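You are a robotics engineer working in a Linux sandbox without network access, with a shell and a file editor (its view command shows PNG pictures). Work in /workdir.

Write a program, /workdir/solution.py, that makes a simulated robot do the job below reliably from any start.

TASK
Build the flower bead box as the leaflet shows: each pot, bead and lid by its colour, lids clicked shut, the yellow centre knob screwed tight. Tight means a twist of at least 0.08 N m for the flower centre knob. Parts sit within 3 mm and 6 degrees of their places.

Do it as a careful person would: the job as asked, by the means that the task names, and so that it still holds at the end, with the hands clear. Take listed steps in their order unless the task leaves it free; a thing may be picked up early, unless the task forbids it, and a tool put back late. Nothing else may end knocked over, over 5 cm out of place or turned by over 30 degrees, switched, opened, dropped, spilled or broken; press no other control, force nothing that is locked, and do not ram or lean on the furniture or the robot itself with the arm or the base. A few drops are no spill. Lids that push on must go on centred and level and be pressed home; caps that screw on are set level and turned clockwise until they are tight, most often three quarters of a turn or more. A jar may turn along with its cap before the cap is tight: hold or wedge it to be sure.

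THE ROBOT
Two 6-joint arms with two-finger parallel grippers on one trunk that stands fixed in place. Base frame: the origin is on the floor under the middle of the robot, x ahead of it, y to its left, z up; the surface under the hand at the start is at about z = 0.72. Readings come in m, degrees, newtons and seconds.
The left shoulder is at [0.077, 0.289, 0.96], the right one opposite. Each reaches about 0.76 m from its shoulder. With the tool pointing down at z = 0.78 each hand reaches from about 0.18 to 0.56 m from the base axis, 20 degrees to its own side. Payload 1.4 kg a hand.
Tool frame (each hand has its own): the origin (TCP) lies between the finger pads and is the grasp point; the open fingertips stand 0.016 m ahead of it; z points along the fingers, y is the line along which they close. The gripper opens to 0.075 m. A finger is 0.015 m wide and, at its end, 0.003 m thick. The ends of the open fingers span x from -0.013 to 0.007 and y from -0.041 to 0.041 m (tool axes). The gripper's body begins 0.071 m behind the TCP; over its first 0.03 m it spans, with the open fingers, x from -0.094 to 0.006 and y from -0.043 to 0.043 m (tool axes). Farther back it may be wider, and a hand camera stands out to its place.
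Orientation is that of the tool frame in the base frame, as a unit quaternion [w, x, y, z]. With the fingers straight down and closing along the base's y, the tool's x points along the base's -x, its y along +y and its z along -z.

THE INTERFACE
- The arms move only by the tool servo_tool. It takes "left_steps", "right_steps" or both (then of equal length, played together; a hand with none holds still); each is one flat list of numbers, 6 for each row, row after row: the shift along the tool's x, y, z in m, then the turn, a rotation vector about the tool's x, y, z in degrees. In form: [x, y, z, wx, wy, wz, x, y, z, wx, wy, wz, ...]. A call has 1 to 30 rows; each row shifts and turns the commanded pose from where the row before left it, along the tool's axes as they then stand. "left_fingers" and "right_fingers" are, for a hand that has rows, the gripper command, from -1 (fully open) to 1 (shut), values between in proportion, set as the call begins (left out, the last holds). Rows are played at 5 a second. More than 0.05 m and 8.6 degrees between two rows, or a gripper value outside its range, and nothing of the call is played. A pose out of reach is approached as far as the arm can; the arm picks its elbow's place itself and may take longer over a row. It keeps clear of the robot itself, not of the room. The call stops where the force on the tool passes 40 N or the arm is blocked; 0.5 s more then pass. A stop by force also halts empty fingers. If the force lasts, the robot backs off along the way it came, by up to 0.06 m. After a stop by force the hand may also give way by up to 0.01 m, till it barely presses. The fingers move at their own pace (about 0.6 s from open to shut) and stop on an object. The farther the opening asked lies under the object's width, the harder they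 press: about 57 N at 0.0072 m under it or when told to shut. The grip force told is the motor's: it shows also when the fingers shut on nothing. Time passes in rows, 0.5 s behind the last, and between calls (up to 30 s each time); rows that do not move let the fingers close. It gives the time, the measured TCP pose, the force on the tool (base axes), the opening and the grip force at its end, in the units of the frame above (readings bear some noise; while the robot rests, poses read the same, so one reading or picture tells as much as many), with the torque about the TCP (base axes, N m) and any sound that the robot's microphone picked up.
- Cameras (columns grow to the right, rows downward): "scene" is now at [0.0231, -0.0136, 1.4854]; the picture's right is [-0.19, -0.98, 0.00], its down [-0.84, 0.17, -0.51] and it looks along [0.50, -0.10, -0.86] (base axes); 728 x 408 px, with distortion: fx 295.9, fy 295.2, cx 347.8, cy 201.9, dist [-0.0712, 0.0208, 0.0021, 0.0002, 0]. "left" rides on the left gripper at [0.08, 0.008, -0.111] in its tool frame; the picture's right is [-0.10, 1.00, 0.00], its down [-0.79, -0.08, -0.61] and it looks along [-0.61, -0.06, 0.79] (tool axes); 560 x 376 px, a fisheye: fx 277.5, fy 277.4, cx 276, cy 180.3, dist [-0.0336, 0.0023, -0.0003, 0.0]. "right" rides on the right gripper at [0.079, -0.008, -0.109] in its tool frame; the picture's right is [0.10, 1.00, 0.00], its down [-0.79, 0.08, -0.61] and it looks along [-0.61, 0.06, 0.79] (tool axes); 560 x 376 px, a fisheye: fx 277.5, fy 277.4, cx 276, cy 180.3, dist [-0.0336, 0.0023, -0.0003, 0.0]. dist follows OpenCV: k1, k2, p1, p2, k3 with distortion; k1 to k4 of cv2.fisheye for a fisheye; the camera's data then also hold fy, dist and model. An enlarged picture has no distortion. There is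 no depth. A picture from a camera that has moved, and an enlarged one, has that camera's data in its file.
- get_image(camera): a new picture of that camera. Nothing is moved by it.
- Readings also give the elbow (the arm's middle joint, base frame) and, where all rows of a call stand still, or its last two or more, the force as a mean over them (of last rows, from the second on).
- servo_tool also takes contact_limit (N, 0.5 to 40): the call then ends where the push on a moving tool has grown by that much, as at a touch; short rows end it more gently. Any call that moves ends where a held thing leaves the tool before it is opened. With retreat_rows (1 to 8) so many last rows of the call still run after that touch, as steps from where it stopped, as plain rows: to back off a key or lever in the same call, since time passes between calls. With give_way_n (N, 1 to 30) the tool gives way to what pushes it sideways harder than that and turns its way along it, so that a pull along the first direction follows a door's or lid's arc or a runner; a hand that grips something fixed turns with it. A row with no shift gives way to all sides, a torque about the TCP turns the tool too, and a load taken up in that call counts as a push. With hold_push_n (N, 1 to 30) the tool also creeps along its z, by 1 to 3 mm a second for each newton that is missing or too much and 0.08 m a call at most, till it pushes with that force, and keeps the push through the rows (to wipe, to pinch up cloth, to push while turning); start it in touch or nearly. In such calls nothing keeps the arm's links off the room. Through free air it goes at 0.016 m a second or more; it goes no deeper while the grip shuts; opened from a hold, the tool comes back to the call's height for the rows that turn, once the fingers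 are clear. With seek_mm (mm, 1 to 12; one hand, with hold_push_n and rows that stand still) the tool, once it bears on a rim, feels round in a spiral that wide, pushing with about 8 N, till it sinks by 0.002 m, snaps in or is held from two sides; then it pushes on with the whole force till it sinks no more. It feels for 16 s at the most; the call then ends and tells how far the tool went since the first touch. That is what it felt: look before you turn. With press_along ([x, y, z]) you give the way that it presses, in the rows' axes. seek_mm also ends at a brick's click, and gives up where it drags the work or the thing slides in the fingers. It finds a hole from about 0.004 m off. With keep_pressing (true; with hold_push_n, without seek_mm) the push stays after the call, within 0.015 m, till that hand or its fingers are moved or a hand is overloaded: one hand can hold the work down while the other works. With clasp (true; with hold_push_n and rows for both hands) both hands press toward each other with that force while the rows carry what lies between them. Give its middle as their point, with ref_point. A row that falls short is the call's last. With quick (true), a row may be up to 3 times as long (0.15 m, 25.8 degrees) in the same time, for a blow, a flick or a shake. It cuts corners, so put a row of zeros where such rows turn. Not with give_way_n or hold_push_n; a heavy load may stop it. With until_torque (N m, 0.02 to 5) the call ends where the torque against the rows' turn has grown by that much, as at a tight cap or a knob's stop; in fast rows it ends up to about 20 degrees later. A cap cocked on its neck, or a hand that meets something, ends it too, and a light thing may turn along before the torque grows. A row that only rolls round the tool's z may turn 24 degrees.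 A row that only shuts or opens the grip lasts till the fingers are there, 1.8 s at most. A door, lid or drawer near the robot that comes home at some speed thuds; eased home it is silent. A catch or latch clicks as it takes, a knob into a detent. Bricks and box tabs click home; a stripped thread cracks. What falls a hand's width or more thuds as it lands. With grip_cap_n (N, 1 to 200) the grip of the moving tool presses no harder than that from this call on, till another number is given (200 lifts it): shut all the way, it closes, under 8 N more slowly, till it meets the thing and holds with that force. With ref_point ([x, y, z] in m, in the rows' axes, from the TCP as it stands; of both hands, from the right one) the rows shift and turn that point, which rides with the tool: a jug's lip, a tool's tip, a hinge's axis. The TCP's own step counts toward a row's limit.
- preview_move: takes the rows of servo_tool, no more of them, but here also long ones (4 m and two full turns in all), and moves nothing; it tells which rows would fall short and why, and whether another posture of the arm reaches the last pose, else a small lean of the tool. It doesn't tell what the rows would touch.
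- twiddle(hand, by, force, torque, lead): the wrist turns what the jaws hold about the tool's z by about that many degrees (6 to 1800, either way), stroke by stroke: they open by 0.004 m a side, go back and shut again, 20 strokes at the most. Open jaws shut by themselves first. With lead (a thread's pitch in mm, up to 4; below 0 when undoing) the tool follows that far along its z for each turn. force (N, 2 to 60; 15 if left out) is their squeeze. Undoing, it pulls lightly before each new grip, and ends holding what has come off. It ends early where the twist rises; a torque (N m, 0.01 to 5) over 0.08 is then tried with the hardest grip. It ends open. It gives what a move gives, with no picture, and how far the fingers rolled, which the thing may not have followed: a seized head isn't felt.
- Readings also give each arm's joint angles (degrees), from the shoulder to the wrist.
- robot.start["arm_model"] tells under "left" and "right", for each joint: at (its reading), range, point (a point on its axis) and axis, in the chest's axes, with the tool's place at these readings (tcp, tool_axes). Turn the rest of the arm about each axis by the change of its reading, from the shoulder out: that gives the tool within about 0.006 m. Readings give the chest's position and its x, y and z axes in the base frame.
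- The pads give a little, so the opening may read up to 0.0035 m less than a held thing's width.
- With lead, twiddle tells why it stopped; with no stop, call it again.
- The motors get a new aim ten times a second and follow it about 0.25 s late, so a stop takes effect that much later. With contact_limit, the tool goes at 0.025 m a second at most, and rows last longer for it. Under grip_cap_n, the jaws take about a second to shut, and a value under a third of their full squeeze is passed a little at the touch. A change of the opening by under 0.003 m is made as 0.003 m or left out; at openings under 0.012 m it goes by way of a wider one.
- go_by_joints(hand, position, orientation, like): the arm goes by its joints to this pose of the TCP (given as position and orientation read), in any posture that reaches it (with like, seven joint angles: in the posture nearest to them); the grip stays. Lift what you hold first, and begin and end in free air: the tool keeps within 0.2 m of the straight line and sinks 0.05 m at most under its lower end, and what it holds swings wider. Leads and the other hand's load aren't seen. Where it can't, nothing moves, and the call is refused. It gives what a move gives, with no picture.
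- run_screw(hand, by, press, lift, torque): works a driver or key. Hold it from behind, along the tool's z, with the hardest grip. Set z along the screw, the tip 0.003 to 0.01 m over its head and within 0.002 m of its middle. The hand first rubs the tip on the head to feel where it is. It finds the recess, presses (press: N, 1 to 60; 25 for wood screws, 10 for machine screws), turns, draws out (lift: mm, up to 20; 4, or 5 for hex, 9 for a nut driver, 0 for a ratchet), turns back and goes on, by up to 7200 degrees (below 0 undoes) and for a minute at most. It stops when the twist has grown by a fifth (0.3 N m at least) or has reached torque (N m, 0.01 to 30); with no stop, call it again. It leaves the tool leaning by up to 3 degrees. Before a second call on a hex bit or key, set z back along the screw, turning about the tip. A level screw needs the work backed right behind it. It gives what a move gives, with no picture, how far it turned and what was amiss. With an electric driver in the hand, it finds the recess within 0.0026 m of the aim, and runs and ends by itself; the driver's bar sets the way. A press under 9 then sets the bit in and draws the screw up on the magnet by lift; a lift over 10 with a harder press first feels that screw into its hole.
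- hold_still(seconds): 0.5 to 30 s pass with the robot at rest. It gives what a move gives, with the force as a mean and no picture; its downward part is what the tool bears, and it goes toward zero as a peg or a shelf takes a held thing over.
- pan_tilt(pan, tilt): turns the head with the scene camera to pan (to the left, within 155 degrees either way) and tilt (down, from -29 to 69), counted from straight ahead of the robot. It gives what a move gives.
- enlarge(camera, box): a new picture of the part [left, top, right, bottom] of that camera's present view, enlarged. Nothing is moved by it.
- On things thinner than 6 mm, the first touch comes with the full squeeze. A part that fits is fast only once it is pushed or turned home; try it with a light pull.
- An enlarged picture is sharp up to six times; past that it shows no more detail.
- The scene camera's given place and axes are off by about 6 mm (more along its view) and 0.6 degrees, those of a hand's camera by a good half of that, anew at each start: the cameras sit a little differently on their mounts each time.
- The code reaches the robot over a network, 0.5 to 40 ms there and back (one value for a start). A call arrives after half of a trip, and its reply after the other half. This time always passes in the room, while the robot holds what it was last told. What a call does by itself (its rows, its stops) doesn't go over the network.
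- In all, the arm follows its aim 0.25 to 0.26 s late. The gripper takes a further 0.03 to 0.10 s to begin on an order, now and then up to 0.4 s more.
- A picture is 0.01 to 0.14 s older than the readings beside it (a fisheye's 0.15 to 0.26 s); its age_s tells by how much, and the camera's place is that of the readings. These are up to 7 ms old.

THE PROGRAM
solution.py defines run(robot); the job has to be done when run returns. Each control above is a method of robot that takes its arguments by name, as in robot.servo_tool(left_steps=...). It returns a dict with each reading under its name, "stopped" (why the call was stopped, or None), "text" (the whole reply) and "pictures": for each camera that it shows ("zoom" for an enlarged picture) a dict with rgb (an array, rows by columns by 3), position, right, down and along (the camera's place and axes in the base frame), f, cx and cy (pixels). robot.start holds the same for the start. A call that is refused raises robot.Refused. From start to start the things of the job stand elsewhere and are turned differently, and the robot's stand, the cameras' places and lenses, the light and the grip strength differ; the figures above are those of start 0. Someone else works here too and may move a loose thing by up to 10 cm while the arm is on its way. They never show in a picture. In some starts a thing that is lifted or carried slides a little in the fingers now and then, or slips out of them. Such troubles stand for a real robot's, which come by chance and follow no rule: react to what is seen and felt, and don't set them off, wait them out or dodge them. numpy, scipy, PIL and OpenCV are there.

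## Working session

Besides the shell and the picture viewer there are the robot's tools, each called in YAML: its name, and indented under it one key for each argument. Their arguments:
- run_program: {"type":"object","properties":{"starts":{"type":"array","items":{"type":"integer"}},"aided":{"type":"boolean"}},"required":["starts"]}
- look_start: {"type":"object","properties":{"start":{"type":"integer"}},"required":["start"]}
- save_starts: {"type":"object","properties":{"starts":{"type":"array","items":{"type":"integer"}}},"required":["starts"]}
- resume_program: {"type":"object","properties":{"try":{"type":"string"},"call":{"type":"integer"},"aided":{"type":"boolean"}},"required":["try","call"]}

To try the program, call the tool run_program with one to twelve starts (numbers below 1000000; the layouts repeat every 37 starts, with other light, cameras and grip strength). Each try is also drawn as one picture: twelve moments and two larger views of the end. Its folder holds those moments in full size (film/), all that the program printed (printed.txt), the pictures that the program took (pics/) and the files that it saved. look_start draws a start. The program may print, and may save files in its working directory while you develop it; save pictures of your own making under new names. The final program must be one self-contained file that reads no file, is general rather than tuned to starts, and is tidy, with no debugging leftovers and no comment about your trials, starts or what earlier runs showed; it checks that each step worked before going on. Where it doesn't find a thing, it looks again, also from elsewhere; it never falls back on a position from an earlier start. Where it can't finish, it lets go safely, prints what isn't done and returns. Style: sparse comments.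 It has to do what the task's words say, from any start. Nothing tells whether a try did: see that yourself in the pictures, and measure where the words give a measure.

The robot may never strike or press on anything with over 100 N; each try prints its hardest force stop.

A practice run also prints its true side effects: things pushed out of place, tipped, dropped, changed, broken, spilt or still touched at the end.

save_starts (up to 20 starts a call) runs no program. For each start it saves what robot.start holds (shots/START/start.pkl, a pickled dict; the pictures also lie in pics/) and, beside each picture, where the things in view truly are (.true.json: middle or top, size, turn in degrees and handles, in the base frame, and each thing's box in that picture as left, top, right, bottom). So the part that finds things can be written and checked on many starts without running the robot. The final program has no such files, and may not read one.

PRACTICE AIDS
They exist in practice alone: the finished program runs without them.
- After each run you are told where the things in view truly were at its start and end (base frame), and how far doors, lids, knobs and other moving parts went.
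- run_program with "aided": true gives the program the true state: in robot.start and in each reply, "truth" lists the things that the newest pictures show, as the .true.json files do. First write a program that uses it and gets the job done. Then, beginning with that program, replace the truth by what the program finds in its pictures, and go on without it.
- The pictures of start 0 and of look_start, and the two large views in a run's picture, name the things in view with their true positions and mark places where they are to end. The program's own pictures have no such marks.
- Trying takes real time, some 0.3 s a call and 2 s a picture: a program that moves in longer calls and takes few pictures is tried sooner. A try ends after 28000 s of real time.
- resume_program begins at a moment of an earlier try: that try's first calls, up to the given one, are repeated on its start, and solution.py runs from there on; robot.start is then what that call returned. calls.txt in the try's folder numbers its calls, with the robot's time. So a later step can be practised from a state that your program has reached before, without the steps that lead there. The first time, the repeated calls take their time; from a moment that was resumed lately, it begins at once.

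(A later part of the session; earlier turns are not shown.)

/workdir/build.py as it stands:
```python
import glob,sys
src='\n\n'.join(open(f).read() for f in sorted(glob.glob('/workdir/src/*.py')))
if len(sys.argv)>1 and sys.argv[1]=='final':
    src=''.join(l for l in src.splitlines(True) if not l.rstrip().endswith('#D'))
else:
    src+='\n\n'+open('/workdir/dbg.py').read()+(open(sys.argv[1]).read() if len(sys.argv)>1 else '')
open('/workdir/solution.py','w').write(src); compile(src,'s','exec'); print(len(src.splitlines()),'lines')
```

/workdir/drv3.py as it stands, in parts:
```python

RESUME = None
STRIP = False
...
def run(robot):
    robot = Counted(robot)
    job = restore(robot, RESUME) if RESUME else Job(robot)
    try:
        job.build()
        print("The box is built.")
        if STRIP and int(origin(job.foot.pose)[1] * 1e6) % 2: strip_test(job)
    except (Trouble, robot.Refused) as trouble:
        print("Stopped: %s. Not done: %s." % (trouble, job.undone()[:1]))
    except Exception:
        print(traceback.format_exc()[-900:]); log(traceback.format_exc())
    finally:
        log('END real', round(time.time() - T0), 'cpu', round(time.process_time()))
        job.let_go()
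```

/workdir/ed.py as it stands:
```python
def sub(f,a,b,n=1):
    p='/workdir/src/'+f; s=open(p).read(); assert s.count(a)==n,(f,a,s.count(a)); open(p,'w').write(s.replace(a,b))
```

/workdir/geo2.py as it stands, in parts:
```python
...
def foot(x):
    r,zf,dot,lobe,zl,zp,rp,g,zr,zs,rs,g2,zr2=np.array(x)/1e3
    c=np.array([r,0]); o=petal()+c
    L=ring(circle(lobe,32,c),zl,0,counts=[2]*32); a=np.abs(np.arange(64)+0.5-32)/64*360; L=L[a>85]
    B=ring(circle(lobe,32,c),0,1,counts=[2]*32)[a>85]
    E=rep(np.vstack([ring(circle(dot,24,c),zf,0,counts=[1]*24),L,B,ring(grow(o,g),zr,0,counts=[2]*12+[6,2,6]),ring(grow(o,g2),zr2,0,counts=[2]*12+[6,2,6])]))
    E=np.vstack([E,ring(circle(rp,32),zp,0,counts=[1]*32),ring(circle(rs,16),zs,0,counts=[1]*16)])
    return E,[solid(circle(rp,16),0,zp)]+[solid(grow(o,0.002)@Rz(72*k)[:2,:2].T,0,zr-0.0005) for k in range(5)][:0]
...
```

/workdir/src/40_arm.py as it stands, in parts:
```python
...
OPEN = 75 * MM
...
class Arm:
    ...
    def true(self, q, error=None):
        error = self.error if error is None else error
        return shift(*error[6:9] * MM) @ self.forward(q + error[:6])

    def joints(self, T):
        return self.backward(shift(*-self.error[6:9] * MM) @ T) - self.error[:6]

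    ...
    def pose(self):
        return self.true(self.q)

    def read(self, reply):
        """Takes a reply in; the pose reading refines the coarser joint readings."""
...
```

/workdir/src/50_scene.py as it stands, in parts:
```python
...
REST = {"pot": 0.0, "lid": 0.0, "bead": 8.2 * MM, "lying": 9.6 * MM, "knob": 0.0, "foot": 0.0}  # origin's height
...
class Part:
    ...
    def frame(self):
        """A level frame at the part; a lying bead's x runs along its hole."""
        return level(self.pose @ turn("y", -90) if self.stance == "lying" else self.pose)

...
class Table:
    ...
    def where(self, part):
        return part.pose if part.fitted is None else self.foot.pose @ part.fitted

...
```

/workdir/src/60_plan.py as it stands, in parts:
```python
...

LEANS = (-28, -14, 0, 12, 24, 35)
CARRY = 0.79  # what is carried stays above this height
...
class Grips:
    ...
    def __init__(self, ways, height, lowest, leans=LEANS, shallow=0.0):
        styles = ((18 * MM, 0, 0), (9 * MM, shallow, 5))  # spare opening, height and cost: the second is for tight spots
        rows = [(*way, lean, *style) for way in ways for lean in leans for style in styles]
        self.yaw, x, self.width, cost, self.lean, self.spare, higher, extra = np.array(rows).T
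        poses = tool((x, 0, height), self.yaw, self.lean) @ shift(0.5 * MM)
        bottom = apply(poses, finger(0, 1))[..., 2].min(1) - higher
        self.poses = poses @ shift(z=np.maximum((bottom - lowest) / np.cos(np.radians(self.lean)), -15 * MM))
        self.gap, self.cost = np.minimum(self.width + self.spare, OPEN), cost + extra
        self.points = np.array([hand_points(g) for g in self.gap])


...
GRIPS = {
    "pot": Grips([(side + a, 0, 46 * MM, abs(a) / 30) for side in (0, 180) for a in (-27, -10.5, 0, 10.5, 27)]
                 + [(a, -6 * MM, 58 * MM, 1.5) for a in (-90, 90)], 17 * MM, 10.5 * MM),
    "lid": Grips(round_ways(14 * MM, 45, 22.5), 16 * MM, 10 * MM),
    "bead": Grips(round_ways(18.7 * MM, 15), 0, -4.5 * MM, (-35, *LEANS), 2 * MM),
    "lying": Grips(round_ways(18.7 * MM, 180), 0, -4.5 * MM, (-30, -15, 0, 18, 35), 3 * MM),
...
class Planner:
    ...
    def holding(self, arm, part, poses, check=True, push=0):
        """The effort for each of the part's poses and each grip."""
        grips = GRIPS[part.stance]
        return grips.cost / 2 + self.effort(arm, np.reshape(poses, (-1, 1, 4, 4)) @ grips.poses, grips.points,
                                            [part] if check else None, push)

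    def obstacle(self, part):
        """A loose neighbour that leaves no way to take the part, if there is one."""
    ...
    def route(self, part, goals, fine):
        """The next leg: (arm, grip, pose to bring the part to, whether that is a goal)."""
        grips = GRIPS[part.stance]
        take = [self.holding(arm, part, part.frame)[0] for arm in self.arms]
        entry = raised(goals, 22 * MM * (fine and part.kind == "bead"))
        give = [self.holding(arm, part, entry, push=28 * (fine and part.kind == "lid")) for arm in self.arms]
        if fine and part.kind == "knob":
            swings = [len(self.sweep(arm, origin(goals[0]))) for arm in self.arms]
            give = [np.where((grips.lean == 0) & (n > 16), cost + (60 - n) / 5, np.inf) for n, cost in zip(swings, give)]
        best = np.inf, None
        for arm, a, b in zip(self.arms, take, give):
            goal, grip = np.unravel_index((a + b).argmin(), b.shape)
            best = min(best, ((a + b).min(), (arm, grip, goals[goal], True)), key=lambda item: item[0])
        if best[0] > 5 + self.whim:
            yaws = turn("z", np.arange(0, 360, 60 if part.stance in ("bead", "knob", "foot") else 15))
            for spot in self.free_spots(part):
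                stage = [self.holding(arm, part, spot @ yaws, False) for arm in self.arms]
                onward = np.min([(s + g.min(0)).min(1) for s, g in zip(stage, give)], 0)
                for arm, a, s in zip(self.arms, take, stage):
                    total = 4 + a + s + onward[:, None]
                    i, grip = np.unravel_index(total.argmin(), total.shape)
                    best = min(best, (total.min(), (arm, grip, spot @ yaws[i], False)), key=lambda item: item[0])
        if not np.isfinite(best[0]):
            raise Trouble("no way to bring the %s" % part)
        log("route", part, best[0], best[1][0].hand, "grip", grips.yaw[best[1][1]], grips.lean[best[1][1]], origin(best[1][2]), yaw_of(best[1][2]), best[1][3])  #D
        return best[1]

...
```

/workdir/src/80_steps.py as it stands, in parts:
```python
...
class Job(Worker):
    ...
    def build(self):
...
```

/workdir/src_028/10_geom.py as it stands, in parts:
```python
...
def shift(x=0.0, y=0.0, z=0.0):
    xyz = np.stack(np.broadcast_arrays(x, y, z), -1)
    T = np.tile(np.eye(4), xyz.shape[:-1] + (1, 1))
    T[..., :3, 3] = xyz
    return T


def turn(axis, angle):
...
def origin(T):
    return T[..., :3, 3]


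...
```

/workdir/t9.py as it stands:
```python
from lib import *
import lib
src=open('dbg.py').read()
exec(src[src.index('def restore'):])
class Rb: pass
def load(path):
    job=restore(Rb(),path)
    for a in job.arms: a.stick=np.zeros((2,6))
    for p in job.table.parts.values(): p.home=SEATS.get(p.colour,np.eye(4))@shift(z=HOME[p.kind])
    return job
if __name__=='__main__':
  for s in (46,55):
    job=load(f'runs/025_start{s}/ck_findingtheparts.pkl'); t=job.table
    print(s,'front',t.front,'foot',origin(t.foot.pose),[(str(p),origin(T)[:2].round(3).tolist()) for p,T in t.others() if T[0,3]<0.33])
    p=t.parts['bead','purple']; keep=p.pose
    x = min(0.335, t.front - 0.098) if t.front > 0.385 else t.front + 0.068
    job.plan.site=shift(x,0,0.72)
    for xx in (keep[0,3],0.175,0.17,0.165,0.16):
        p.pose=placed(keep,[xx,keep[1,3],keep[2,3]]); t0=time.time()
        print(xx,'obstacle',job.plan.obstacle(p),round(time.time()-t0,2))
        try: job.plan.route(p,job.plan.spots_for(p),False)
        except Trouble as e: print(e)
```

```bash
cd /workdir && cat > t13.py <<'EOF'
import json,glob,numpy as np
for s in range(20):
    seen={}
    for f in glob.glob(f'shots/{s}/pics/*.true.json'):
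        d=json.load(open(f))
        d=d if isinstance(d,list) else d.get('things',d)
        for t in d: seen[t['name'],tuple(t['centre'])]=t
    P=[(n[0],t['centre']) for n,t in seen.items() if 'mat' not in n[0] and 'leaflet' not in n[0]]
    R=[(float(round(min(np.hypot(p[0]-0.077,p[1]-y) for y in(0.289,-0.289)),3)),n[-5:],p[0],p[1]) for n,p in P]
    print(s,len(R),sorted(R)[::-1][:4])
EOF
python3 t13.py; grep -h -B3 "is not where it was" runs/0[23]*/log.txt | grep -E "TROUBLE" | sort | uniq -c; grep -E "STEP|TROUBLE|route|see blue pot" runs/030_start124/log.txt | head -40
```

```text
0 16 [(0.51, 'l pot', 0.539, 0.073), (0.495, ' foot', 0.526, -0.08), (0.479, 'l pot', 0.539, 0.162), (0.474, 'l lid', 0.535, -0.412)]
1 16 [(0.476, ' foot', 0.476, -0.03), (0.444, 'l pot', 0.489, 0.123), (0.425, 'l lid', 0.489, -0.184), (0.419, 'l pot', 0.489, 0.212)]
2 16 [(0.5, ' foot', 0.526, 0.07), (0.492, 'l lid', 0.523, -0.081), (0.477, 'l lid', 0.54, -0.173), (0.47, 'l pot', 0.535, 0.396)]
3 16 [(0.51, 'l pot', 0.539, 0.073), (0.495, ' foot', 0.526, -0.08), (0.479, 'l pot', 0.539, 0.162), (0.474, 'l lid', 0.535, -0.412)]
4 16 [(0.51, 'l pot', 0.539, 0.073), (0.495, ' foot', 0.526, -0.08), (0.479, 'l pot', 0.539, 0.162), (0.474, 'l lid', 0.535, -0.412)]
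5 16 [(0.481, ' foot', 0.476, 0.02), (0.44, 'l lid', 0.489, -0.134), (0.428, 'l pot', 0.489, 0.173), (0.418, 'l lid', 0.49, -0.223)]
6 16 [(0.556, 'l pot', 0.589, 0.073), (0.541, ' foot', 0.576, -0.08), (0.528, 'l pot', 0.589, 0.162), (0.525, 'l lid', 0.589, -0.403)]
7 16 [(0.495, ' foot', 0.526, -0.08), (0.479, 'l pot', 0.539, 0.162), (0.474, 'l pot', 0.504, 0.083), (0.474, 'l lid', 0.535, -0.412)]
8 16 [(0.495, ' foot', 0.526, -0.08), (0.486, 'l pot', 0.51, 0.069), (0.479, 'l pot', 0.539, 0.162), (0.474, 'l lid', 0.535, -0.412)]
9 16 [(0.468, 'l pot', 0.457, 0.015), (0.457, 'l lid', 0.494, -0.477), (0.448, 'l pot', 0.489, 0.112), (0.43, ' foot', 0.476, -0.13)]
10 16 [(0.533, 'l pot', 0.539, 0.023), (0.495, 'l pot', 0.539, 0.112), (0.49, 'l lid', 0.535, -0.462), (0.476, ' foot', 0.526, -0.13)]
11 16 [(0.494, 'l pot', 0.483, 0.007), (0.445, 'l pot', 0.482, 0.105), (0.443, 'l lid', 0.485, -0.462), (0.43, ' foot', 0.476, -0.13)]
12 16 [(0.51, 'l pot', 0.539, 0.073), (0.495, ' foot', 0.526, -0.08), (0.479, 'l pot', 0.539, 0.162), (0.474, 'l lid', 0.535, -0.412)]
13 16 [(0.556, 'l pot', 0.589, 0.073), (0.541, ' foot', 0.576, -0.08), (0.528, 'l pot', 0.589, 0.162), (0.52, 'l lid', 0.585, -0.402)]
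14 16 [(0.518, ' foot', 0.526, -0.03), (0.494, 'l pot', 0.533, 0.1), (0.474, 'l pot', 0.546, 0.219), (0.474, 'l lid', 0.539, -0.184)]
15 16 [(0.523, ' foot', 0.526, 0.02), (0.487, 'l lid', 0.539, -0.134), (0.476, 'l pot', 0.539, 0.173), (0.468, 'l lid', 0.54, -0.223)]
16 16 [(0.46, 'l lid', 0.489, -0.084), (0.429, 'l lid', 0.49, -0.173), (0.424, 'l pot', 0.49, 0.385), (0.417, 'l pot', 0.489, 0.223)]
17 16 [(0.465, 'l pot', 0.489, 0.073), (0.45, ' foot', 0.476, -0.08), (0.431, 'l pot', 0.489, 0.162), (0.426, 'l lid', 0.485, -0.412)]
18 16 [(0.481, ' foot', 0.476, 0.02), (0.44, 'l lid', 0.489, -0.134), (0.418, 'l lid', 0.49, -0.223), (0.413, 'l pot', 0.489, 0.262)]
19 16 [(0.49, 'l pot', 0.489, 0.023), (0.448, 'l pot', 0.489, 0.112), (0.443, 'l lid', 0.485, -0.462), (0.43, ' foot', 0.476, -0.13)]
      1 103 TROUBLE the blue pot is not where it was
      1 1115 TROUBLE the teal lid is not where it was
      1 1229 TROUBLE the foot is not where it was
      1 1593 TROUBLE the foot is not where it was
      1 1660 TROUBLE the foot is not where it was
      1 1719 TROUBLE the foot is not where it was
      1 175 TROUBLE the red pot is not where it was
      1 1779 TROUBLE the foot is not where it was
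      1 1838 TROUBLE the foot is not where it was
      1 1897 TROUBLE the foot is not where it was
      1 264 TROUBLE the purple pot is not where it was
      1 278 TROUBLE the blue pot is not where it was
      1 293 TROUBLE the blue pot is not where it was
      1 319 TROUBLE the purple bead is not where it was
      1 365 TROUBLE the purple bead is not where it was
      1 379 TROUBLE the red pot is not where it was
      1 379 TROUBLE the teal pot is not where it was
      1 405 TROUBLE the teal pot is not where it was
      1 603 TROUBLE the purple bead is not where it was
      1 638 TROUBLE the teal bead is not where it was
      1 77 TROUBLE the red bead is not where it was
      1 795 TROUBLE the teal bead is not where it was
      1 87 TROUBLE the purple bead is not where it was
      1 956 TROUBLE the teal lid is not where it was
0 STEP finding the parts real 0 cpu 1
4   see blue pot p4 q 0.511 [ 579.6 -297.2  726.1] yaw 27.3 tilt 0.0
4   see blue pot p5 q 1.0 [596.1  83.4 724.9] yaw 19.8 tilt 0.2
4   see blue pot p6 q 0.995 [596.   83.4 724.9] yaw 19.9 tilt 0.2
40   see blue pot p16 q 0.505 [ 579.6 -297.2  726.1] yaw 27.1 tilt 0.0
40   see blue pot p17 q 0.995 [596.1  83.4 724.9] yaw 19.8 tilt 0.2
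40   see blue pot p18 q 0.995 [596.   83.4 725. ] yaw 19.9 tilt 0.2
47   see blue pot p19 q 0.0 [579.9 101.9 726. ] yaw 0.0 tilt 0.0
75   see blue pot p28 q 0.469 [ 580.8 -297.1  726. ] yaw 44.0 tilt 0.0
75   see blue pot p29 q 0.995 [596.1  83.4 724.9] yaw 19.8 tilt 0.2
75   see blue pot p30 q 1.0 [596.   83.4 725. ] yaw 19.8 tilt 0.2
75 STEP the foot real 160 cpu 22
75 route pink foot 3.509 right grip 30.0 24.0 [ 0.335 -0.02   0.72 ] -72.0 True
125   see blue pot p38 q 0.537 [ 579.5 -297.7  726.1] yaw 26.4 tilt 0.1
125   see blue pot p39 q 0.995 [596.1  83.3 724.9] yaw 19.7 tilt 0.2
125   see blue pot p40 q 0.99 [596.   83.4 724.9] yaw 19.9 tilt 0.2
154   see blue pot p47 q 0.527 [ 579.5 -297.5  726.1] yaw 26.8 tilt 0.1
154   see blue pot p48 q 0.995 [596.1  83.4 724.9] yaw 19.8 tilt 0.2
154   see blue pot p49 q 1.0 [596.   83.4 724.9] yaw 19.8 tilt 0.2
184   see blue pot p56 q 0.463 [ 579.5 -298.6  725.9] yaw 24.1 tilt 0.0
184   see blue pot p57 q 0.995 [596.1  83.4 724.9] yaw 19.8 tilt 0.2
184   see blue pot p58 q 1.0 [596.   83.4 724.9] yaw 19.9 tilt 0.2
184 STEP the red pot real 333 cpu 39
184 route red pot 5.273 left grip 0.0 24.0 [ 0.3532 -0.074   0.731 ] -73.304 True
228 STEP the purple pot real 401 cpu 42
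228 route purple pot 5.194 left grip 0.0 24.0 [ 0.3944 -0.0202  0.7319] -0.933 True
274 STEP the blue pot real 472 cpu 44
274 route blue pot 9.343 left grip -27.0 35.0 [0.3547 0.038  0.7319] 70.671 True
278   see blue pot p73 q 0.266 [604.   71.8 733. ] yaw 10.1 tilt 11.5
278 TROUBLE the blue pot is not where it was
278 STEP the blue pot real 478 cpu 45
290   see blue pot p77 q 0.495 [ 579.5 -298.6  725.9] yaw 24.1 tilt 0.0
290   see blue pot p78 q 1.0 [654.4  56.7 725. ] yaw 20.5 tilt 0.2
290   see blue pot p79 q 1.0 [654.4  56.7 725. ] yaw 20.5 tilt 0.2
290 STEP the blue pot real 497 cpu 48
290 TROUBLE no way to bring the blue pot
290 STEP the blue pot real 497 cpu 48
290   see blue pot p83 q 0.52 [ 581.4 -297.3  725.9] yaw 56.8 tilt 0.0
290   see blue pot p84 q 0.995 [654.4  56.7 725. ] yaw 20.5 tilt 0.2
290   see blue pot p85 q 1.0 [654.4  56.7 725. ] yaw 20.4 tilt 0.2
```

```bash
cd /workdir && cp -r src src_030 && cat > t14.py <<'EOF'
from t9 import *
import sys
job=load('runs/030_start124/ck_thepurplepot.pkl'); t=job.table
print(job.arms[0].base, job.arms[0].low, job.arms[0].high, job.arms[0].bend)
keep={p:p.pose for p in t.parts.values()}
for p in t.parts.values():
    if p.fitted is None and p is not t.foot: p.pose=None
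for kind in ('pot','lid','bead','knob'):
    p=t.parts[kind,'yellow' if kind=='knob' else 'blue']
    for r in (0.56,0.58,0.60,0.62,0.64,0.655):
        out=[]
        for yaw in range(0,180,20) if kind=='pot' else (0,18):
            a=np.radians(-22)
            p.pose=shift(0.077+r*np.cos(a),0.289+r*np.sin(a),0.726+REST[kind])@turn('z',yaw)
            g=GRIPS[kind]
            c=job.plan.holding(job.arms[0],p,p.frame)[0]
            out.append('%4.1f/%d'%(c.min(),g.lean[c.argmin()]))
        print(kind,r,out)
    p.pose=None
EOF
python3 t14.py; sed -i 's/^LEANS = (-28, -14, 0, 12, 24, 35)/LEANS = (-28, -14, 0, 12, 24, 35, 42)/' src/60_plan.py; python3 t14.py
```

```text
[0.06 0.3  0.96] [-148.  -88.    2.  -88.    2. -118.] [173. 118. 175.  88. 178. 118.] 13.777429873832688
pot 0.56 [' 3.2/35', ' 3.5/35', ' 3.9/35', ' 3.8/35', ' 3.9/35', ' 3.8/35', ' 3.4/35', ' 3.1/35', ' 3.1/35']
pot 0.58 [' 3.8/35', ' 4.2/35', ' 4.7/35', ' 4.2/35', ' 4.5/35', ' 4.9/35', ' 4.0/35', ' 3.7/35', ' 3.5/35']
pot 0.6 [' 5.4/35', ' 6.1/35', ' 7.8/35', ' 5.7/35', ' 6.4/35', '10.5/35', ' 5.6/35', ' 5.2/35', ' 5.0/35']
pot 0.62 [' inf/-28', ' inf/-28', ' inf/-28', ' inf/-28', ' inf/-28', ' inf/-28', ' inf/-28', ' inf/-28', ' inf/-28']
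pot 0.64 [' inf/-28', ' inf/-28', ' inf/-28', ' inf/-28', ' inf/-28', ' inf/-28', ' inf/-28', ' inf/-28', ' inf/-28']
pot 0.655 [' inf/-28', ' inf/-28', ' inf/-28', ' inf/-28', ' inf/-28', ' inf/-28', ' inf/-28', ' inf/-28', ' inf/-28']
lid 0.56 [' 3.1/35', ' 3.1/35']
lid 0.58 [' 3.5/35', ' 3.8/35']
lid 0.6 [' 4.9/35', ' 5.9/35']
lid 0.62 [' inf/-28', ' inf/-28']
lid 0.64 [' inf/-28', ' inf/-28']
lid 0.655 [' inf/-28', ' inf/-28']
bead 0.56 [' 3.5/35', ' 3.5/35']
bead 0.58 [' 3.9/35', ' 3.9/35']
bead 0.6 [' 5.3/35', ' 5.3/35']
bead 0.62 [' inf/-35', ' inf/-35']
bead 0.64 [' inf/-35', ' inf/-35']
bead 0.655 [' inf/-35', ' inf/-35']
knob 0.56 [' 3.1/35', ' 3.1/35']
knob 0.58 [' 3.6/35', ' 3.5/35']
knob 0.6 [' 5.3/35', ' 4.9/35']
knob 0.62 [' inf/-28', ' inf/-28']
knob 0.64 [' inf/-28', ' inf/-28']
knob 0.655 [' inf/-28', ' inf/-28']
[0.06 0.3  0.96] [-148.  -88.    2.  -88.    2. -118.] [173. 118. 175.  88. 178. 118.] 13.777429873832688
pot 0.56 [' 3.2/35', ' 3.5/35', ' 3.9/35', ' 3.8/35', ' 3.9/35', ' 3.8/35', ' 3.4/35', ' 3.1/35', ' 3.1/35']
pot 0.58 [' 3.8/35', ' 4.2/35', ' 4.7/35', ' 4.2/35', ' 4.5/35', ' 4.9/35', ' 4.0/35', ' 3.7/35', ' 3.5/35']
pot 0.6 [' 4.8/42', ' 5.2/42', ' 5.8/42', ' 5.3/42', ' 5.5/42', ' 5.9/42', ' 5.1/42', ' 4.8/42', ' 4.6/42']
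pot 0.62 [' 6.0/42', ' 6.4/42', ' 7.6/42', ' 6.3/42', ' 6.7/42', ' 9.1/42', ' 6.1/42', ' 5.8/42', ' 5.5/42']
pot 0.64 [' 9.5/42', '12.2/42', ' inf/-28', ' 9.7/42', '12.3/42', ' inf/-28', '10.3/42', ' 9.4/42', ' 8.9/42']
pot 0.655 [' inf/-28', ' inf/-28', ' inf/-28', ' inf/-28', ' inf/-28', ' inf/-28', ' inf/-28', ' inf/-28', ' inf/-28']
lid 0.56 [' 3.1/35', ' 3.1/35']
lid 0.58 [' 3.5/35', ' 3.8/35']
lid 0.6 [' 4.6/42', ' 4.8/42']
lid 0.62 [' 5.5/42', ' 6.1/42']
lid 0.64 [' 8.7/42', '12.8/42']
lid 0.655 [' inf/-28', ' inf/-28']
bead 0.56 [' 3.5/35', ' 3.5/35']
bead 0.58 [' 3.9/35', ' 3.9/35']
bead 0.6 [' 5.3/35', ' 5.3/35']
bead 0.62 [' 6.6/42', ' 6.6/42']
bead 0.64 ['10.1/42', ' 9.8/42']
bead 0.655 [' inf/-35', ' inf/-35']
knob 0.56 [' 3.1/35', ' 3.1/35']
knob 0.58 [' 3.6/35', ' 3.5/35']
knob 0.6 [' 4.7/42', ' 4.6/42']
knob 0.62 [' 5.8/42', ' 5.5/42']
knob 0.64 ['10.3/42', ' 8.9/42']
knob 0.655 [' inf/-28', ' inf/-28']
```

```bash
cd /workdir && python3 - <<'EOF'
from ed import sub
sub('60_plan.py','LEANS = (-28, -14, 0, 12, 24, 35, 42)\n','STRETCH = 42  # a lean that serves only to fetch a far part nearer\nLEANS = (-28, -14, 0, 12, 24, 35, STRETCH)\n')
sub('60_plan.py','        self.gap, self.cost = np.minimum(self.width + self.spare, OPEN), cost + extra\n','        self.gap, self.cost = np.minimum(self.width + self.spare, OPEN), cost + extra + 6 * (self.lean == STRETCH)\n')
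sub('60_plan.py','''        if fine and part.kind == "knob":
''','''        if fine:
            give = [np.where(grips.lean == STRETCH, np.inf, cost) for cost in give]
        if fine and part.kind == "knob":
''')
EOF
cat > t15.py <<'EOF'
from t9 import *
job=load('runs/030_start124/ck_thepurplepot.pkl'); t=job.table
for kind in ('pot','lid','bead','knob'):
  p=t.parts[kind,'yellow' if kind=='knob' else 'blue']; keep=p.pose
  for xy in ((0.6544,0.0567),(0.665,0.06)):
    p.pose=shift(*xy,0.726+REST[kind])@turn('z',20.5)
    t0=time.time()
    print(kind,xy,'obstacle',job.plan.obstacle(p))
    try:
        arm,g,T,fin=job.plan.route(p,(t.foot.pose@p.home)[None],True); G=GRIPS[kind]
        print('  ',arm.hand,G.yaw[g],G.lean[g],origin(T).round(3),fin,round(time.time()-t0,1), arm.joints(T@G.poses[g]).round(), arm.joints(p.frame@G.poses[g]).round())
    except Trouble as e: print(e)
  p.pose=keep
EOF
python3 t15.py; grep CHECKPOINT runs/030_start124/log.txt
```

```text
pot (0.6544, 0.0567) obstacle None
route blue pot 23.47125783640442 left grip -27.0 42.0 [0.385 0.195 0.72 ] 59.99999999999999 False
   left -27.0 42.0 [0.385 0.195 0.72 ] False 0.5 [ 33.  29. 135.  -5. 127.  61.] [ 25.  71.  52.  16. 102.  16.]
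pot (0.665, 0.06) obstacle None
route blue pot 24.84324953446546 left grip -27.0 42.0 [0.385 0.195 0.72 ] 59.99999999999999 False
   left -27.0 42.0 [0.385 0.195 0.72 ] False 0.4 [ 33.  29. 135.  -5. 127.  61.] [ 25.  74.  46.  19. 101.  16.]
lid (0.6544, 0.0567) obstacle None
route blue lid 21.066630506249712 left grip 337.5 42.0 [0.385 0.195 0.72 ] 14.999999999999998 False
   left 337.5 42.0 [0.385 0.195 0.72 ] False 0.2 [ 23.  26. 151. -39.  99.  14.] [ 26.  72.  50.  18. 105.  20.]
lid (0.665, 0.06) obstacle None
route blue lid 23.002079283917634 left grip 337.5 42.0 [0.385 0.195 0.72 ] 14.999999999999998 False
   left 337.5 42.0 [0.385 0.195 0.72 ] False 0.2 [ 23.  26. 151. -39.  99.  14.] [ 25.  75.  44.  21. 104.  20.]
bead (0.6544, 0.0567) obstacle None
route blue bead 21.154173201568863 left grip 315.0 42.0 [0.4    0.21   0.7282] 0.0 False
   left 315.0 42.0 [0.4   0.21  0.728] False 0.3 [  7.  30. 144. -30.  65. -28.] [23. 70. 56. 11. 88.  1.]
bead (0.665, 0.06) obstacle None
route blue bead 22.027369473668717 left grip 315.0 42.0 [0.4    0.21   0.7282] 0.0 False
   left 315.0 42.0 [0.4   0.21  0.728] False 0.4 [  7.  30. 144. -30.  65. -28.] [22. 73. 50. 14. 87.  0.]
knob (0.6544, 0.0567) obstacle None
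route yellow knob 20.78854596991283 left grip 324.0 42.0 [0.385 0.195 0.72 ] 0.0 False
   left 324.0 42.0 [0.385 0.195 0.72 ] False 0.1 [ 13.  27. 150. -38.  74. -15.] [24. 70. 55. 12. 95.  8.]
knob (0.665, 0.06) obstacle None
route yellow knob 21.693399179510813 left grip 324.0 42.0 [0.385 0.195 0.72 ] 0.0 False
   left 324.0 42.0 [0.385 0.195 0.72 ] False 0.1 [ 13.  27. 150. -38.  74. -15.] [23. 73. 50. 15. 94.  8.]
75 CHECKPOINT findingtheparts call 58
184 CHECKPOINT thefoot call 128
228 CHECKPOINT theredpot call 159
274 CHECKPOINT thepurplepot call 192
```

```bash
cd /workdir && sed "s#^RESUME = None#RESUME = '/workdir/runs/030_start124/ck_thepurplepot.pkl'#" drv3.py > drv_r.py && python3 - <<'EOF'
s=open('/workdir/drv_r.py').read()
s=s.replace("        job.build()\n","        orig=job.undone\n        job.undone=lambda: [u for u in orig() if u[0]=='the blue pot']\n        job.build()\n")
open('/workdir/drv_r.py','w').write(s)
EOF
python3 build.py drv_r.py
```

```text
1843 lines
```

resume_program:
  try: "030_start124"
  call: 192
  aided: true

```text
start 124: the program ran to its end; ended at 384 s after 78 calls; force stops 0; side effects: none; picture: runs/031_start124/film.png
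truly, at the start (base frame, m): flower box foot middle [0.576, -0.08, 0.751], turned -90.0 degrees; round bead middle [0.352, 0.095, 0.728], turned -142.0 degrees; petal pot middle [0.5, 0.203, 0.738], turned -120.0 degrees; petal pot middle [0.585, 0.246, 0.738], turned -50.0 degrees; round bead middle [0.479, -0.242, 0.734], turned 20.0 degrees; round bead middle [0.485, -0.195, 0.734], turned -90.0 degrees; petal pot middle [0.589, 0.162, 0.738], turned -105.0 degrees; petal pot middle [0.589, 0.073, 0.738], turned -70.0 degrees; round bead middle [0.403, 0.072, 0.728], turned -80.0 degrees; petal pot middle [0.499, 0.289, 0.738], turned -80.0 degrees; round bead middle [0.313, 0.092, 0.728], turned 9.0 degrees; petal lid middle [0.499, -0.307, 0.738], turned -75.0 degrees; petal lid middle [0.585, -0.402, 0.738], turned -94.0 degrees; petal lid middle [0.574, -0.219, 0.738], turned 5.0 degrees; petal lid middle [0.59, -0.323, 0.738], turned -65.0 degrees; petal lid middle [0.499, -0.388, 0.738], turned -110.0 degrees
truly, at the end (base frame, m): flower box foot middle [0.334, -0.033, 0.745], turned -163.0 degrees; round bead middle [0.352, 0.095, 0.728], turned -142.0 degrees; petal pot middle [0.5, 0.203, 0.738], turned -120.0 degrees; petal pot middle [0.385, -0.029, 0.743], turned -91.0 degrees; round bead middle [0.479, -0.242, 0.734], turned 20.0 degrees; round bead middle [0.485, -0.195, 0.734], turned -90.0 degrees; petal pot middle [0.347, -0.078, 0.743], turned -163.0 degrees; petal pot middle [0.35, 0.023, 0.743], turned -19.0 degrees; round bead middle [0.403, 0.072, 0.728], turned -80.0 degrees; petal pot middle [0.499, 0.289, 0.738], turned -80.0 degrees; round bead middle [0.313, 0.092, 0.728], turned 9.0 degrees; petal lid middle [0.499, -0.307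, 0.738], turned -75.0 degrees; petal lid middle [0.585, -0.402, 0.738], turned -95.0 degrees; petal lid middle [0.574, -0.219, 0.738], turned 5.0 degrees; petal lid middle [0.59, -0.323, 0.738], turned -65.0 degrees; petal lid middle [0.499, -0.388, 0.738], turned -110.0 degrees
Trouble with the blue pot: the blue pot is not where it was
kpoint
    pickle.dump(dict(job=own(job), clicked=[p.colour for p in job.clicked], site=job.plan.site, loads=[a.load and (a.load.kind, a.load.colour) for a in job.arms], arms=[own(a) for a in job.arms], table=own(job.table), parts={k: own(p) for k, p in job.table.parts.items()},
    ~~~~~~~~~~~^^^^^^^^^^^^^^^^^^^^^^^^^^^^^^^^^^^^^^^^^^^^^^^^^^^^^^^^^^^^^^^^^^^^^^^^^^^^^^^^^^^^^^^^^^^^^^^^^^^^^^^^^^^^^^^^^^^^^^^^^^^^^^^^^^^^^^^^^^^^^^^^^^^^^^^^^^^^^^^^^^^^^^^^^^^^^^^^^^^^^^^^^^^^^^^^^^^^^^^^^^^^^^^^^^^^^^^^^^^^^^^^^^^^^^^^^^^^^^^^^^^^^^^^^^^^^^^^^
                     lens=vars(job.table.lens), start=job.robot.start, n=job.robot.n, mark=next(Table.marks)), open('ck_%s.pkl' % tag, 'wb'))
                     ^^^^^^^^^^^^^^^^^^^^^^^^^^^^^^^^^^^^^^^^^^^^^^^^^^^^^^^^^^^^^^^^^^^^^^^^^^^^^^^^^^^^^^^^^^^^^^^^^^^^^^^^^^^^^^^^^^^^^^^^
AttributeError: Can't get local object 'run.<locals>.<lambda>'
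```

```bash
cd /workdir && grep -E "STEP|TROUBLE|route|see blue pot|held blue|in hand|down|FITTED|REPLY" runs/031_start124/log.txt | cut -c1-170 | head -70
```

```text
0 STEP the blue pot real 230 cpu 1
0 route blue pot 9.343 left grip -27.0 35.0 [0.3547 0.038  0.7319] 70.671 True
278   see blue pot p1 q 0.266 [601.7  71.8 735. ] yaw 21.9 tilt 9.5
278 TROUBLE the blue pot is not where it was
278 STEP the blue pot real 237 cpu 2
290   see blue pot p5 q 0.532 [ 579.5 -297.2  726.1] yaw 27.3 tilt 0.0
290   see blue pot p6 q 1.0 [654.4  56.7 725. ] yaw 20.5 tilt 0.2
290   see blue pot p7 q 1.0 [654.4  56.7 725. ] yaw 20.5 tilt 0.2
290 STEP the blue pot real 251 cpu 5
290 route blue pot 23.474 left grip -27.0 42.0 [0.385 0.195 0.72 ] 60.0 False
299   see blue pot p8 q 0.995 [658.9  57.5 726.2] yaw 21.0 tilt 0.3
309   see blue pot p9 q 0.929 [657.5  55.  726.8] yaw 20.9 tilt 0.2
314   see held blue pot p10 q 0.945 [655.1  57.  739.2] yaw 21.1 tilt 0.8
314   in hand moved along 0.357 across 0.439 [-0.1  0.   0.3] trust 1.7 gap 45.1
320   see held blue pot p11 q 0.951 [381.2 195.3 747.1] yaw 59.6 tilt 1.3
320   in hand moved along 0.365 across 0.183 [ 0.  -0.1  0.1] trust 2.7 gap 45.1
328   down -0.884
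332 route blue pot 1.891 left grip 180.0 0.0 [0.3561 0.038  0.731 ] 70.207 True
339   see blue pot p12 q 0.923 [386.2 194.5 717.6] yaw 59.8 tilt 0.4
345   see blue pot p13 q 0.964 [385.6 194.1 719.3] yaw 59.8 tilt 0.5
351   see held blue pot p14 q 0.96 [383.7 194.3 736.7] yaw 59.4 tilt 0.8
351   in hand moved along 0.44 across 0.176 [-0.   0.  -0.3] trust 1.7 gap 44.7
355   see held blue pot p15 q 0.972 [355.3  37.6 762.6] yaw 69.5 tilt 0.2
355   in hand moved along 0.177 across 0.097 [ 0.  -0.1 -0.1] trust 2.7 gap 44.7
362   see held blue pot p16 q 0.977 [352.7  37.6 739.9] yaw 70.6 tilt 0.3
362   in hand moved along -0.037 across 0.22 [ 0.1 -0.1 -0.1] trust 3.0 gap 44.7
372   see held blue pot p17 q 0.921 [352.3  38.3 731.9] yaw 70.5 tilt 0.7
372   in hand moved along -0.004 across 0.35 [-0.   0.  -0.1] trust 3.3 gap 44.7
376 FITTED blue pot 0.907 [ 0.49  0.23 -0.04] [ 0.2 -0.  -0. ]
```

View /workdir/runs/031_start124/film.png

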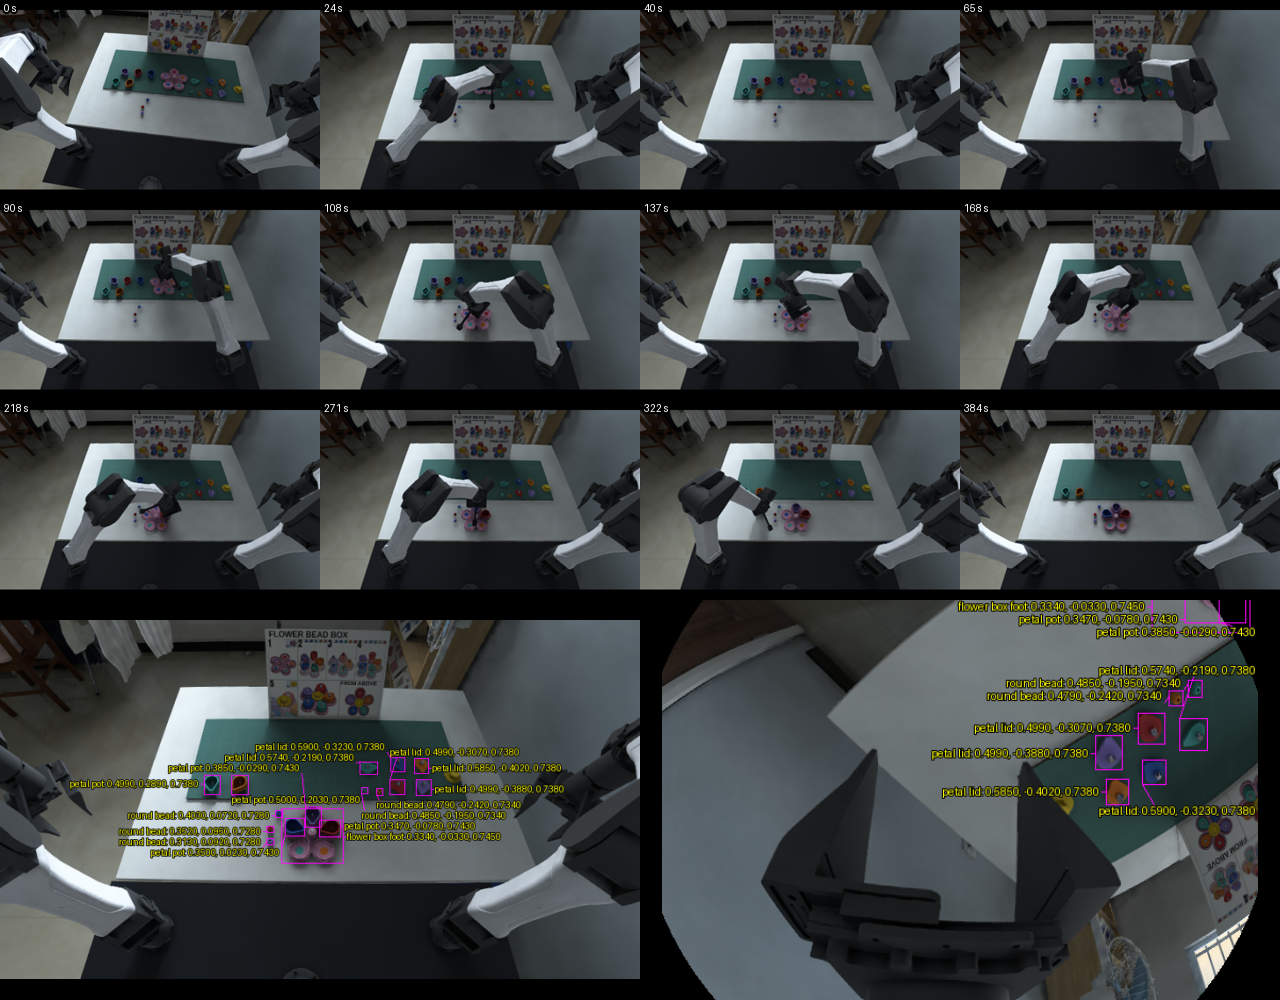

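```bash
cd /workdir && cat src/30_picture.py; python3 build.py final; awk 'length>120{print FILENAME": "FNR": "$0}' solution.py
```

```text
# ---------------------------------------------------------------- pictures

HUES = {  # hue from, hue to, least saturation
    "red": (347, 368, 0.5), "orange": (11, 35, 0.55), "yellow": (41, 58, 0.55), "teal": (166, 190, 0.45),
    "blue": (210, 234, 0.5), "purple": (241, 268, 0.28), "pink": (308, 343, 0.17), "mat": (150, 190, 0.2),
}


class Picture:
    def __init__(self, data, white=None):
        self.rgb = np.ascontiguousarray(data["rgb"])
        u, _, v = np.linalg.svd(np.array([data["right"], data["down"], data["along"]]).T)
        self.pose = shift(*data["position"])
        self.pose[:3, :3] = u @ v
        self.f = np.array([data["f"], data.get("fy", data["f"])])
        self.centre = np.array([data["cx"], data["cy"]])
        self.size = np.array(self.rgb.shape[1::-1])
        self.model, self.k = data.get("model"), data.get("dist")
        self.smooth = cv2.GaussianBlur(self.rgb.astype(np.float32), (0, 0), 0.9)
        self.white = self.grey() if white is None else white
        self.blockers = []
        self.slopes = {}

    def grey(self):
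        px = self.smooth.reshape(-1, 3)
        top = px.max(1)
        px = px[(top - px.min(1) < 0.22 * top) & (top < 250)]
        return np.median(px[px.mean(1) > 0.7 * np.percentile(px.mean(1), 90)], 0)

    @property
    def eye(self):
        return origin(self.pose)

    def pixel(self, X):
        k = self.k
        if self.model == "fisheye":
            r = np.hypot(X[..., 0], X[..., 1]) + 1e-12
            a = np.arctan2(r, X[..., 2])
            u = X[..., :2] * (a * np.polyval([k[3], k[2], k[1], k[0], 1], a * a) / r)[..., None]
        else:
            u = X[..., :2] / np.maximum(X[..., 2:], 1e-3)
            if self.model == "radial":
                x, y = u[..., 0], u[..., 1]
                r2 = x * x + y * y
                g = np.polyval([k[4], k[1], k[0], 1], r2)
                u = np.stack([x * g + 2 * k[2] * x * y + k[3] * (r2 + 2 * x * x),
                              y * g + k[2] * (r2 + 2 * y * y) + 2 * k[3] * x * y], -1)
        return u * self.f + self.centre

    def project(self, points):
        return self.pixel((np.asarray(points, float) - self.eye) @ self.pose[:3, :3])

    def ground(self, uv, z):
        """Where the ray through a pixel meets the height z."""
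        X = np.r_[(np.asarray(uv) - self.centre) / self.f, 1.0]
        for _ in range(40):
            X[:2] += (uv - self.pixel(X)) / self.f
        d = self.pose[:3, :3] @ X
        return self.eye + d * (z - self.eye[2]) / min(d[2], -1e-3)

    def slide(self, T, height, doubt=0.0):
        """Moves a pose along the line of sight towards its height: a bead's size tells its distance poorly."""
        ray = origin(T) - self.eye
        step = ray * (height - T[2, 3]) / ray[2]
        own = 0.06 * np.linalg.norm(ray) * ray[2]
        return shift(*step * own ** 2 / (own ** 2 + doubt ** 2)) @ T if np.linalg.norm(step) < 9 * MM else T

    def scale(self, point):
        """Metres per pixel at a point."""
        return np.linalg.norm(point - self.eye) / self.f[0]

    def inside(self, uv, margin=4):
        return ((uv >= margin) & (uv < self.size - margin)).all(-1)

    def mask(self, colour):
        if not hasattr(self, "hsv"):
            self.hsv = cv2.cvtColor((self.smooth / self.white).astype(np.float32), cv2.COLOR_RGB2HSV)
        low, high, saturation = HUES[colour]
        h, s, v = np.moveaxis(self.hsv, -1, 0)
        found = ((h - low) % 360 < high - low) & (s > saturation) & (v > 0.08)
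        return cv2.morphologyEx(found.astype(np.uint8), cv2.MORPH_OPEN, np.ones((3, 3), np.uint8))

    def blobs(self, colour, z):
        """(place, area, cut by the picture's edge) for each patch of a colour, holes filled."""
        found = []
        for contour in cv2.findContours(self.mask(colour), cv2.RETR_EXTERNAL, cv2.CHAIN_APPROX_NONE)[0]:
            m = cv2.moments(contour)
            if m["m00"] > 12:
                p = self.ground(np.array([m["m10"], m["m01"]]) / m["m00"], z)
                area = (m["m00"] + len(contour) / 2) * self.scale(p) ** 2
                found.append((p, area, not self.inside(contour[:, 0], 2).all()))
        return found

    def sample(self, image, uv):
        flat = uv.reshape(len(uv), -1, 2).astype(np.float32)
        values = cv2.remap(image, flat[..., 0], flat[..., 1], cv2.INTER_LINEAR, borderMode=cv2.BORDER_REPLICATE)
        return values.reshape(*uv.shape[:-1], -1)

    def share(self, colour, points):
        """The share of these points that shows the colour."""
        uv = self.project(points)
        uv = uv[self.inside(uv) & ~self.hidden(points)]
        return self.sample(self.mask(colour), uv).mean() if len(uv) else 0.0

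    def hidden(self, points, more=()):
        out = np.zeros(len(points), bool)
        for solid in [*self.blockers, *more]:
            a = points @ solid[:, :3].T + solid[:, 3] + 0.2 * MM
            b = solid[:, :3] @ self.eye + solid[:, 3] + 0.2 * MM
            t = a / np.where(np.abs(a - b) < 1e-12, 1e-12, a - b)
            enter = np.where(a > 0, np.where(b > 0, 2, t), 0).max(1)
            out |= enter < np.where((a <= 0) & (b > 0), t, 1).min(1)
        return out

    def edges(self, shape, T):
        """The shape's edge samples that this picture can show."""
        eye = apply(inv(T), self.eye)
        E = shape.edges(eye)
        facing = (unit(eye - E[:, :3]) * E[:, 6:9]).sum(1)
        E = E[facing > -1e-9]
        P = apply(T, E[:, :3])
        return E[self.inside(self.project(P)) & ~self.hidden(P, shape.solids_at(T))]

    def trace(self, E, T):
        P = apply(T, E[:, :3])
        uv = self.project(P)
        return uv, unit(self.project(P + 1e-4 * E[:, 3:6] @ T[:3, :3].T) - uv)

    def match(self, shape, poses, reach, cell=0.6 * MM):
        """Slides each pose across the picture; gives (score, pose), the best first."""
        step = max(1, int(round(cell / self.scale(origin(poses[0])))))
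        if step not in self.slopes:
            small = cv2.resize(self.smooth, None, fx=1 / step, fy=1 / step, interpolation=cv2.INTER_AREA)
            small = cv2.GaussianBlur(small, (0, 0), 0.6) if step > 1 else small
            gx, gy = cv2.Sobel(small, -1, 1, 0) / 8, cv2.Sobel(small, -1, 0, 1) / 8
            g = np.stack([np.linalg.norm(gx * np.cos(a) + gy * np.sin(a), axis=2)
                          for a in np.arange(12) * np.pi / 12])
            g /= g + 5
            self.slopes[step] = g - 0.8 * g.mean(0)
        k = max(1, int(reach / self.scale(origin(poses[0])) / step))
        windows = np.lib.stride_tricks.sliding_window_view(
            np.pad(self.slopes[step], ((0, 0), (k, k + 1), (k, k + 1))), (2 * k + 1, 2 * k + 1), (1, 2))
        found = []
        for T in poses:
            E = self.edges(shape, T)
            if len(E) < 12:
                continue
            uv, along = self.trace(E, T)
            way = np.round(np.arctan2(-along[:, 0], along[:, 1]) / np.pi * 12).astype(int) % 12
            i, j = np.round((uv + 0.5) / step - 0.5).astype(int).T
            score = windows[way, j, i].sum(0) / len(E) ** 0.7
            v, u = np.unravel_index(score.argmax(), score.shape)
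            depth = (origin(T) - self.eye) @ self.pose[:3, 2]
            move = self.pose[:3, :2] @ (np.array([u - k, v - k]) * step / self.f) * depth
            found.append((score.max(), shift(*move) @ T))
        return sorted(found, key=lambda item: -item[0])

    def fit(self, shape, T, reach=1.5 * MM, slack=(0.02, 0.02, 0.02, 10, 10, 10), about=None):
        """Pulls the shape's edges onto the picture's; gives the pose and the share of edges found."""
        about = T if about is None else about
        stiff = 1 / np.r_[slack[:3], np.radians(slack[3:])] ** 2
        first = max(reach / self.scale(origin(T)), 2)
        for sigma in np.geomspace(first, 1, int(np.log(first) / 0.45) + 2):
            E = self.edges(shape, T)
            if len(E) < 12:
                return T, 0.0
            uv, along = self.trace(E, T)
            across = np.c_[along[:, 1], -along[:, 0]]
            s = np.arange(-int(2.5 * sigma + 3), int(2.5 * sigma + 3) + 1)
            grid = (uv[:, None, None] + s[:, None, None] * across[:, None, None]
                    + np.linspace(-2.5, 2.5, 5)[:, None] * along[:, None, None])
            profile = self.sample(self.smooth, grid).mean(2)
            g = np.linalg.norm(profile[:, 2:] - profile[:, :-2], axis=2) / 2
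            a, b, c = g[:, :-2], g[:, 1:-1], g[:, 2:]
            strength = np.where((b >= a) & (b > c), b * b / (b * b + 6), 0)
            peaks = s[2:-2] + np.clip(0.5 * (a - c) / np.minimum(a - 2 * b + c, -1e-6), -1, 1)
            peaks += (uv * across).sum(1)[:, None]
            for _ in range(3):
                P = apply(T, E[:, :3])
                now = self.project(P)
                miss = peaks - (now * across).sum(1)[:, None]
                best = np.arange(len(E)), (strength * np.exp(-0.5 * (miss / sigma) ** 2)).argmax(1)
                miss = miss[best]
                weight = strength[best] / (1 + (1.5 * miss / sigma) ** 2) ** 2 / (2 * sigma) ** 2
                G = np.stack([((self.project(P + 1e-5 * d) - now) * across).sum(1) * 1e5 for d in np.eye(3)], 1)
                J = np.c_[G, np.cross(P - origin(T), G)]
                back = np.r_[origin(about) - origin(T), np.radians(rotvec(about @ inv(T)))]
                d = np.linalg.solve((J.T * weight) @ J + np.diag(stiff), J.T @ (weight * miss) + stiff * back)
                T = placed(spin(np.degrees(d[3:])) @ T, origin(T) + d[:3])
        self.last = (E, now + miss[:, None] * across, across, weight)  #D
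        return T, np.mean((np.abs(miss) < 1.5) & (strength[best] > 0.2))

    def locate(self, shape, T, reach=3 * MM, depth=0.01, yaws=(0,), tilt=0, slack=None, poses=None):
        """Searches round a pose: sideways by reach, along the view by the share depth."""
        size = np.ptp(shape.fixed[:, :3], axis=0).max()
        scales = 1 + np.linspace(-depth, depth, 1 + 2 * int(round(depth * size / (3 * MM) + 0.3 * (depth > 0))))
        tilts = [spin([a, b, 0]) for a, b in itertools.product({-tilt, 0, tilt}, repeat=2)]
        poses = [t @ T @ turn("z", a) for a in yaws for t in tilts] if poses is None else poses
        poses = [placed(P, self.eye + (origin(T) - self.eye) * s) for P in poses for s in scales]
        cell = np.clip(size / 100, 0.35 * MM, 1.1 * MM)
        slack = (0.02, 0.02, 0.02, 10, 10, 10) if slack is None else slack
        best = T, 0.0
        for _, guess in self.match(shape, poses, reach, cell)[:max(3, 1800 // len(shape.fixed))] + [(0, T)]:
            found = self.fit(shape, guess, 2 * cell, slack, placed(guess, origin(T)))
            best = max(best, found, key=lambda item: item[1])
            if best[1] > 0.9:
                break
        return best
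1726 lines
solution.py: 186:         ends = self.fixed if abs(eye[2]) > 2 * self.half else np.vstack([self.ends[2], moved(self.ends[2], turn("x", 180))])
solution.py: 909:                     best = misses.sum(), T @ turn("z", np.angle(way, deg=True)), np.where(misses < 0.03, nearest, np.nan)
solution.py: 974:         styles = ((18 * MM, 0, 0), (9 * MM, shallow, 5))  # spare opening, height and cost: the second is for tight spots
solution.py: 1045:             costs = [self.effort(arm, part.frame @ grips.poses, grips.points, [part, *near[:n + 1]]) for arm in self.arms]
solution.py: 1054:         for other, T in table.others(part) + [(table.foot, self.site)] * (self.site is not None and part.kind != "foot"):
solution.py: 1088:             give = [np.where((grips.lean == 0) & (n > 16), cost + (60 - n) / 5, np.inf) for n, cost in zip(swings, give)]
solution.py: 1134: BEAD_POSES = [np.eye(4)] + [turn("z", a) @ turn("y", b) for b in (30, 60, 90) for a in range(0, 360 if b < 90 else 180, 12)]
solution.py: 1606:         return arm.joints(shift(*centre) @ turn("z", np.linspace(start, end, int(abs(start - end) / 3) + 2)) @ KNOB_GRIP)
```

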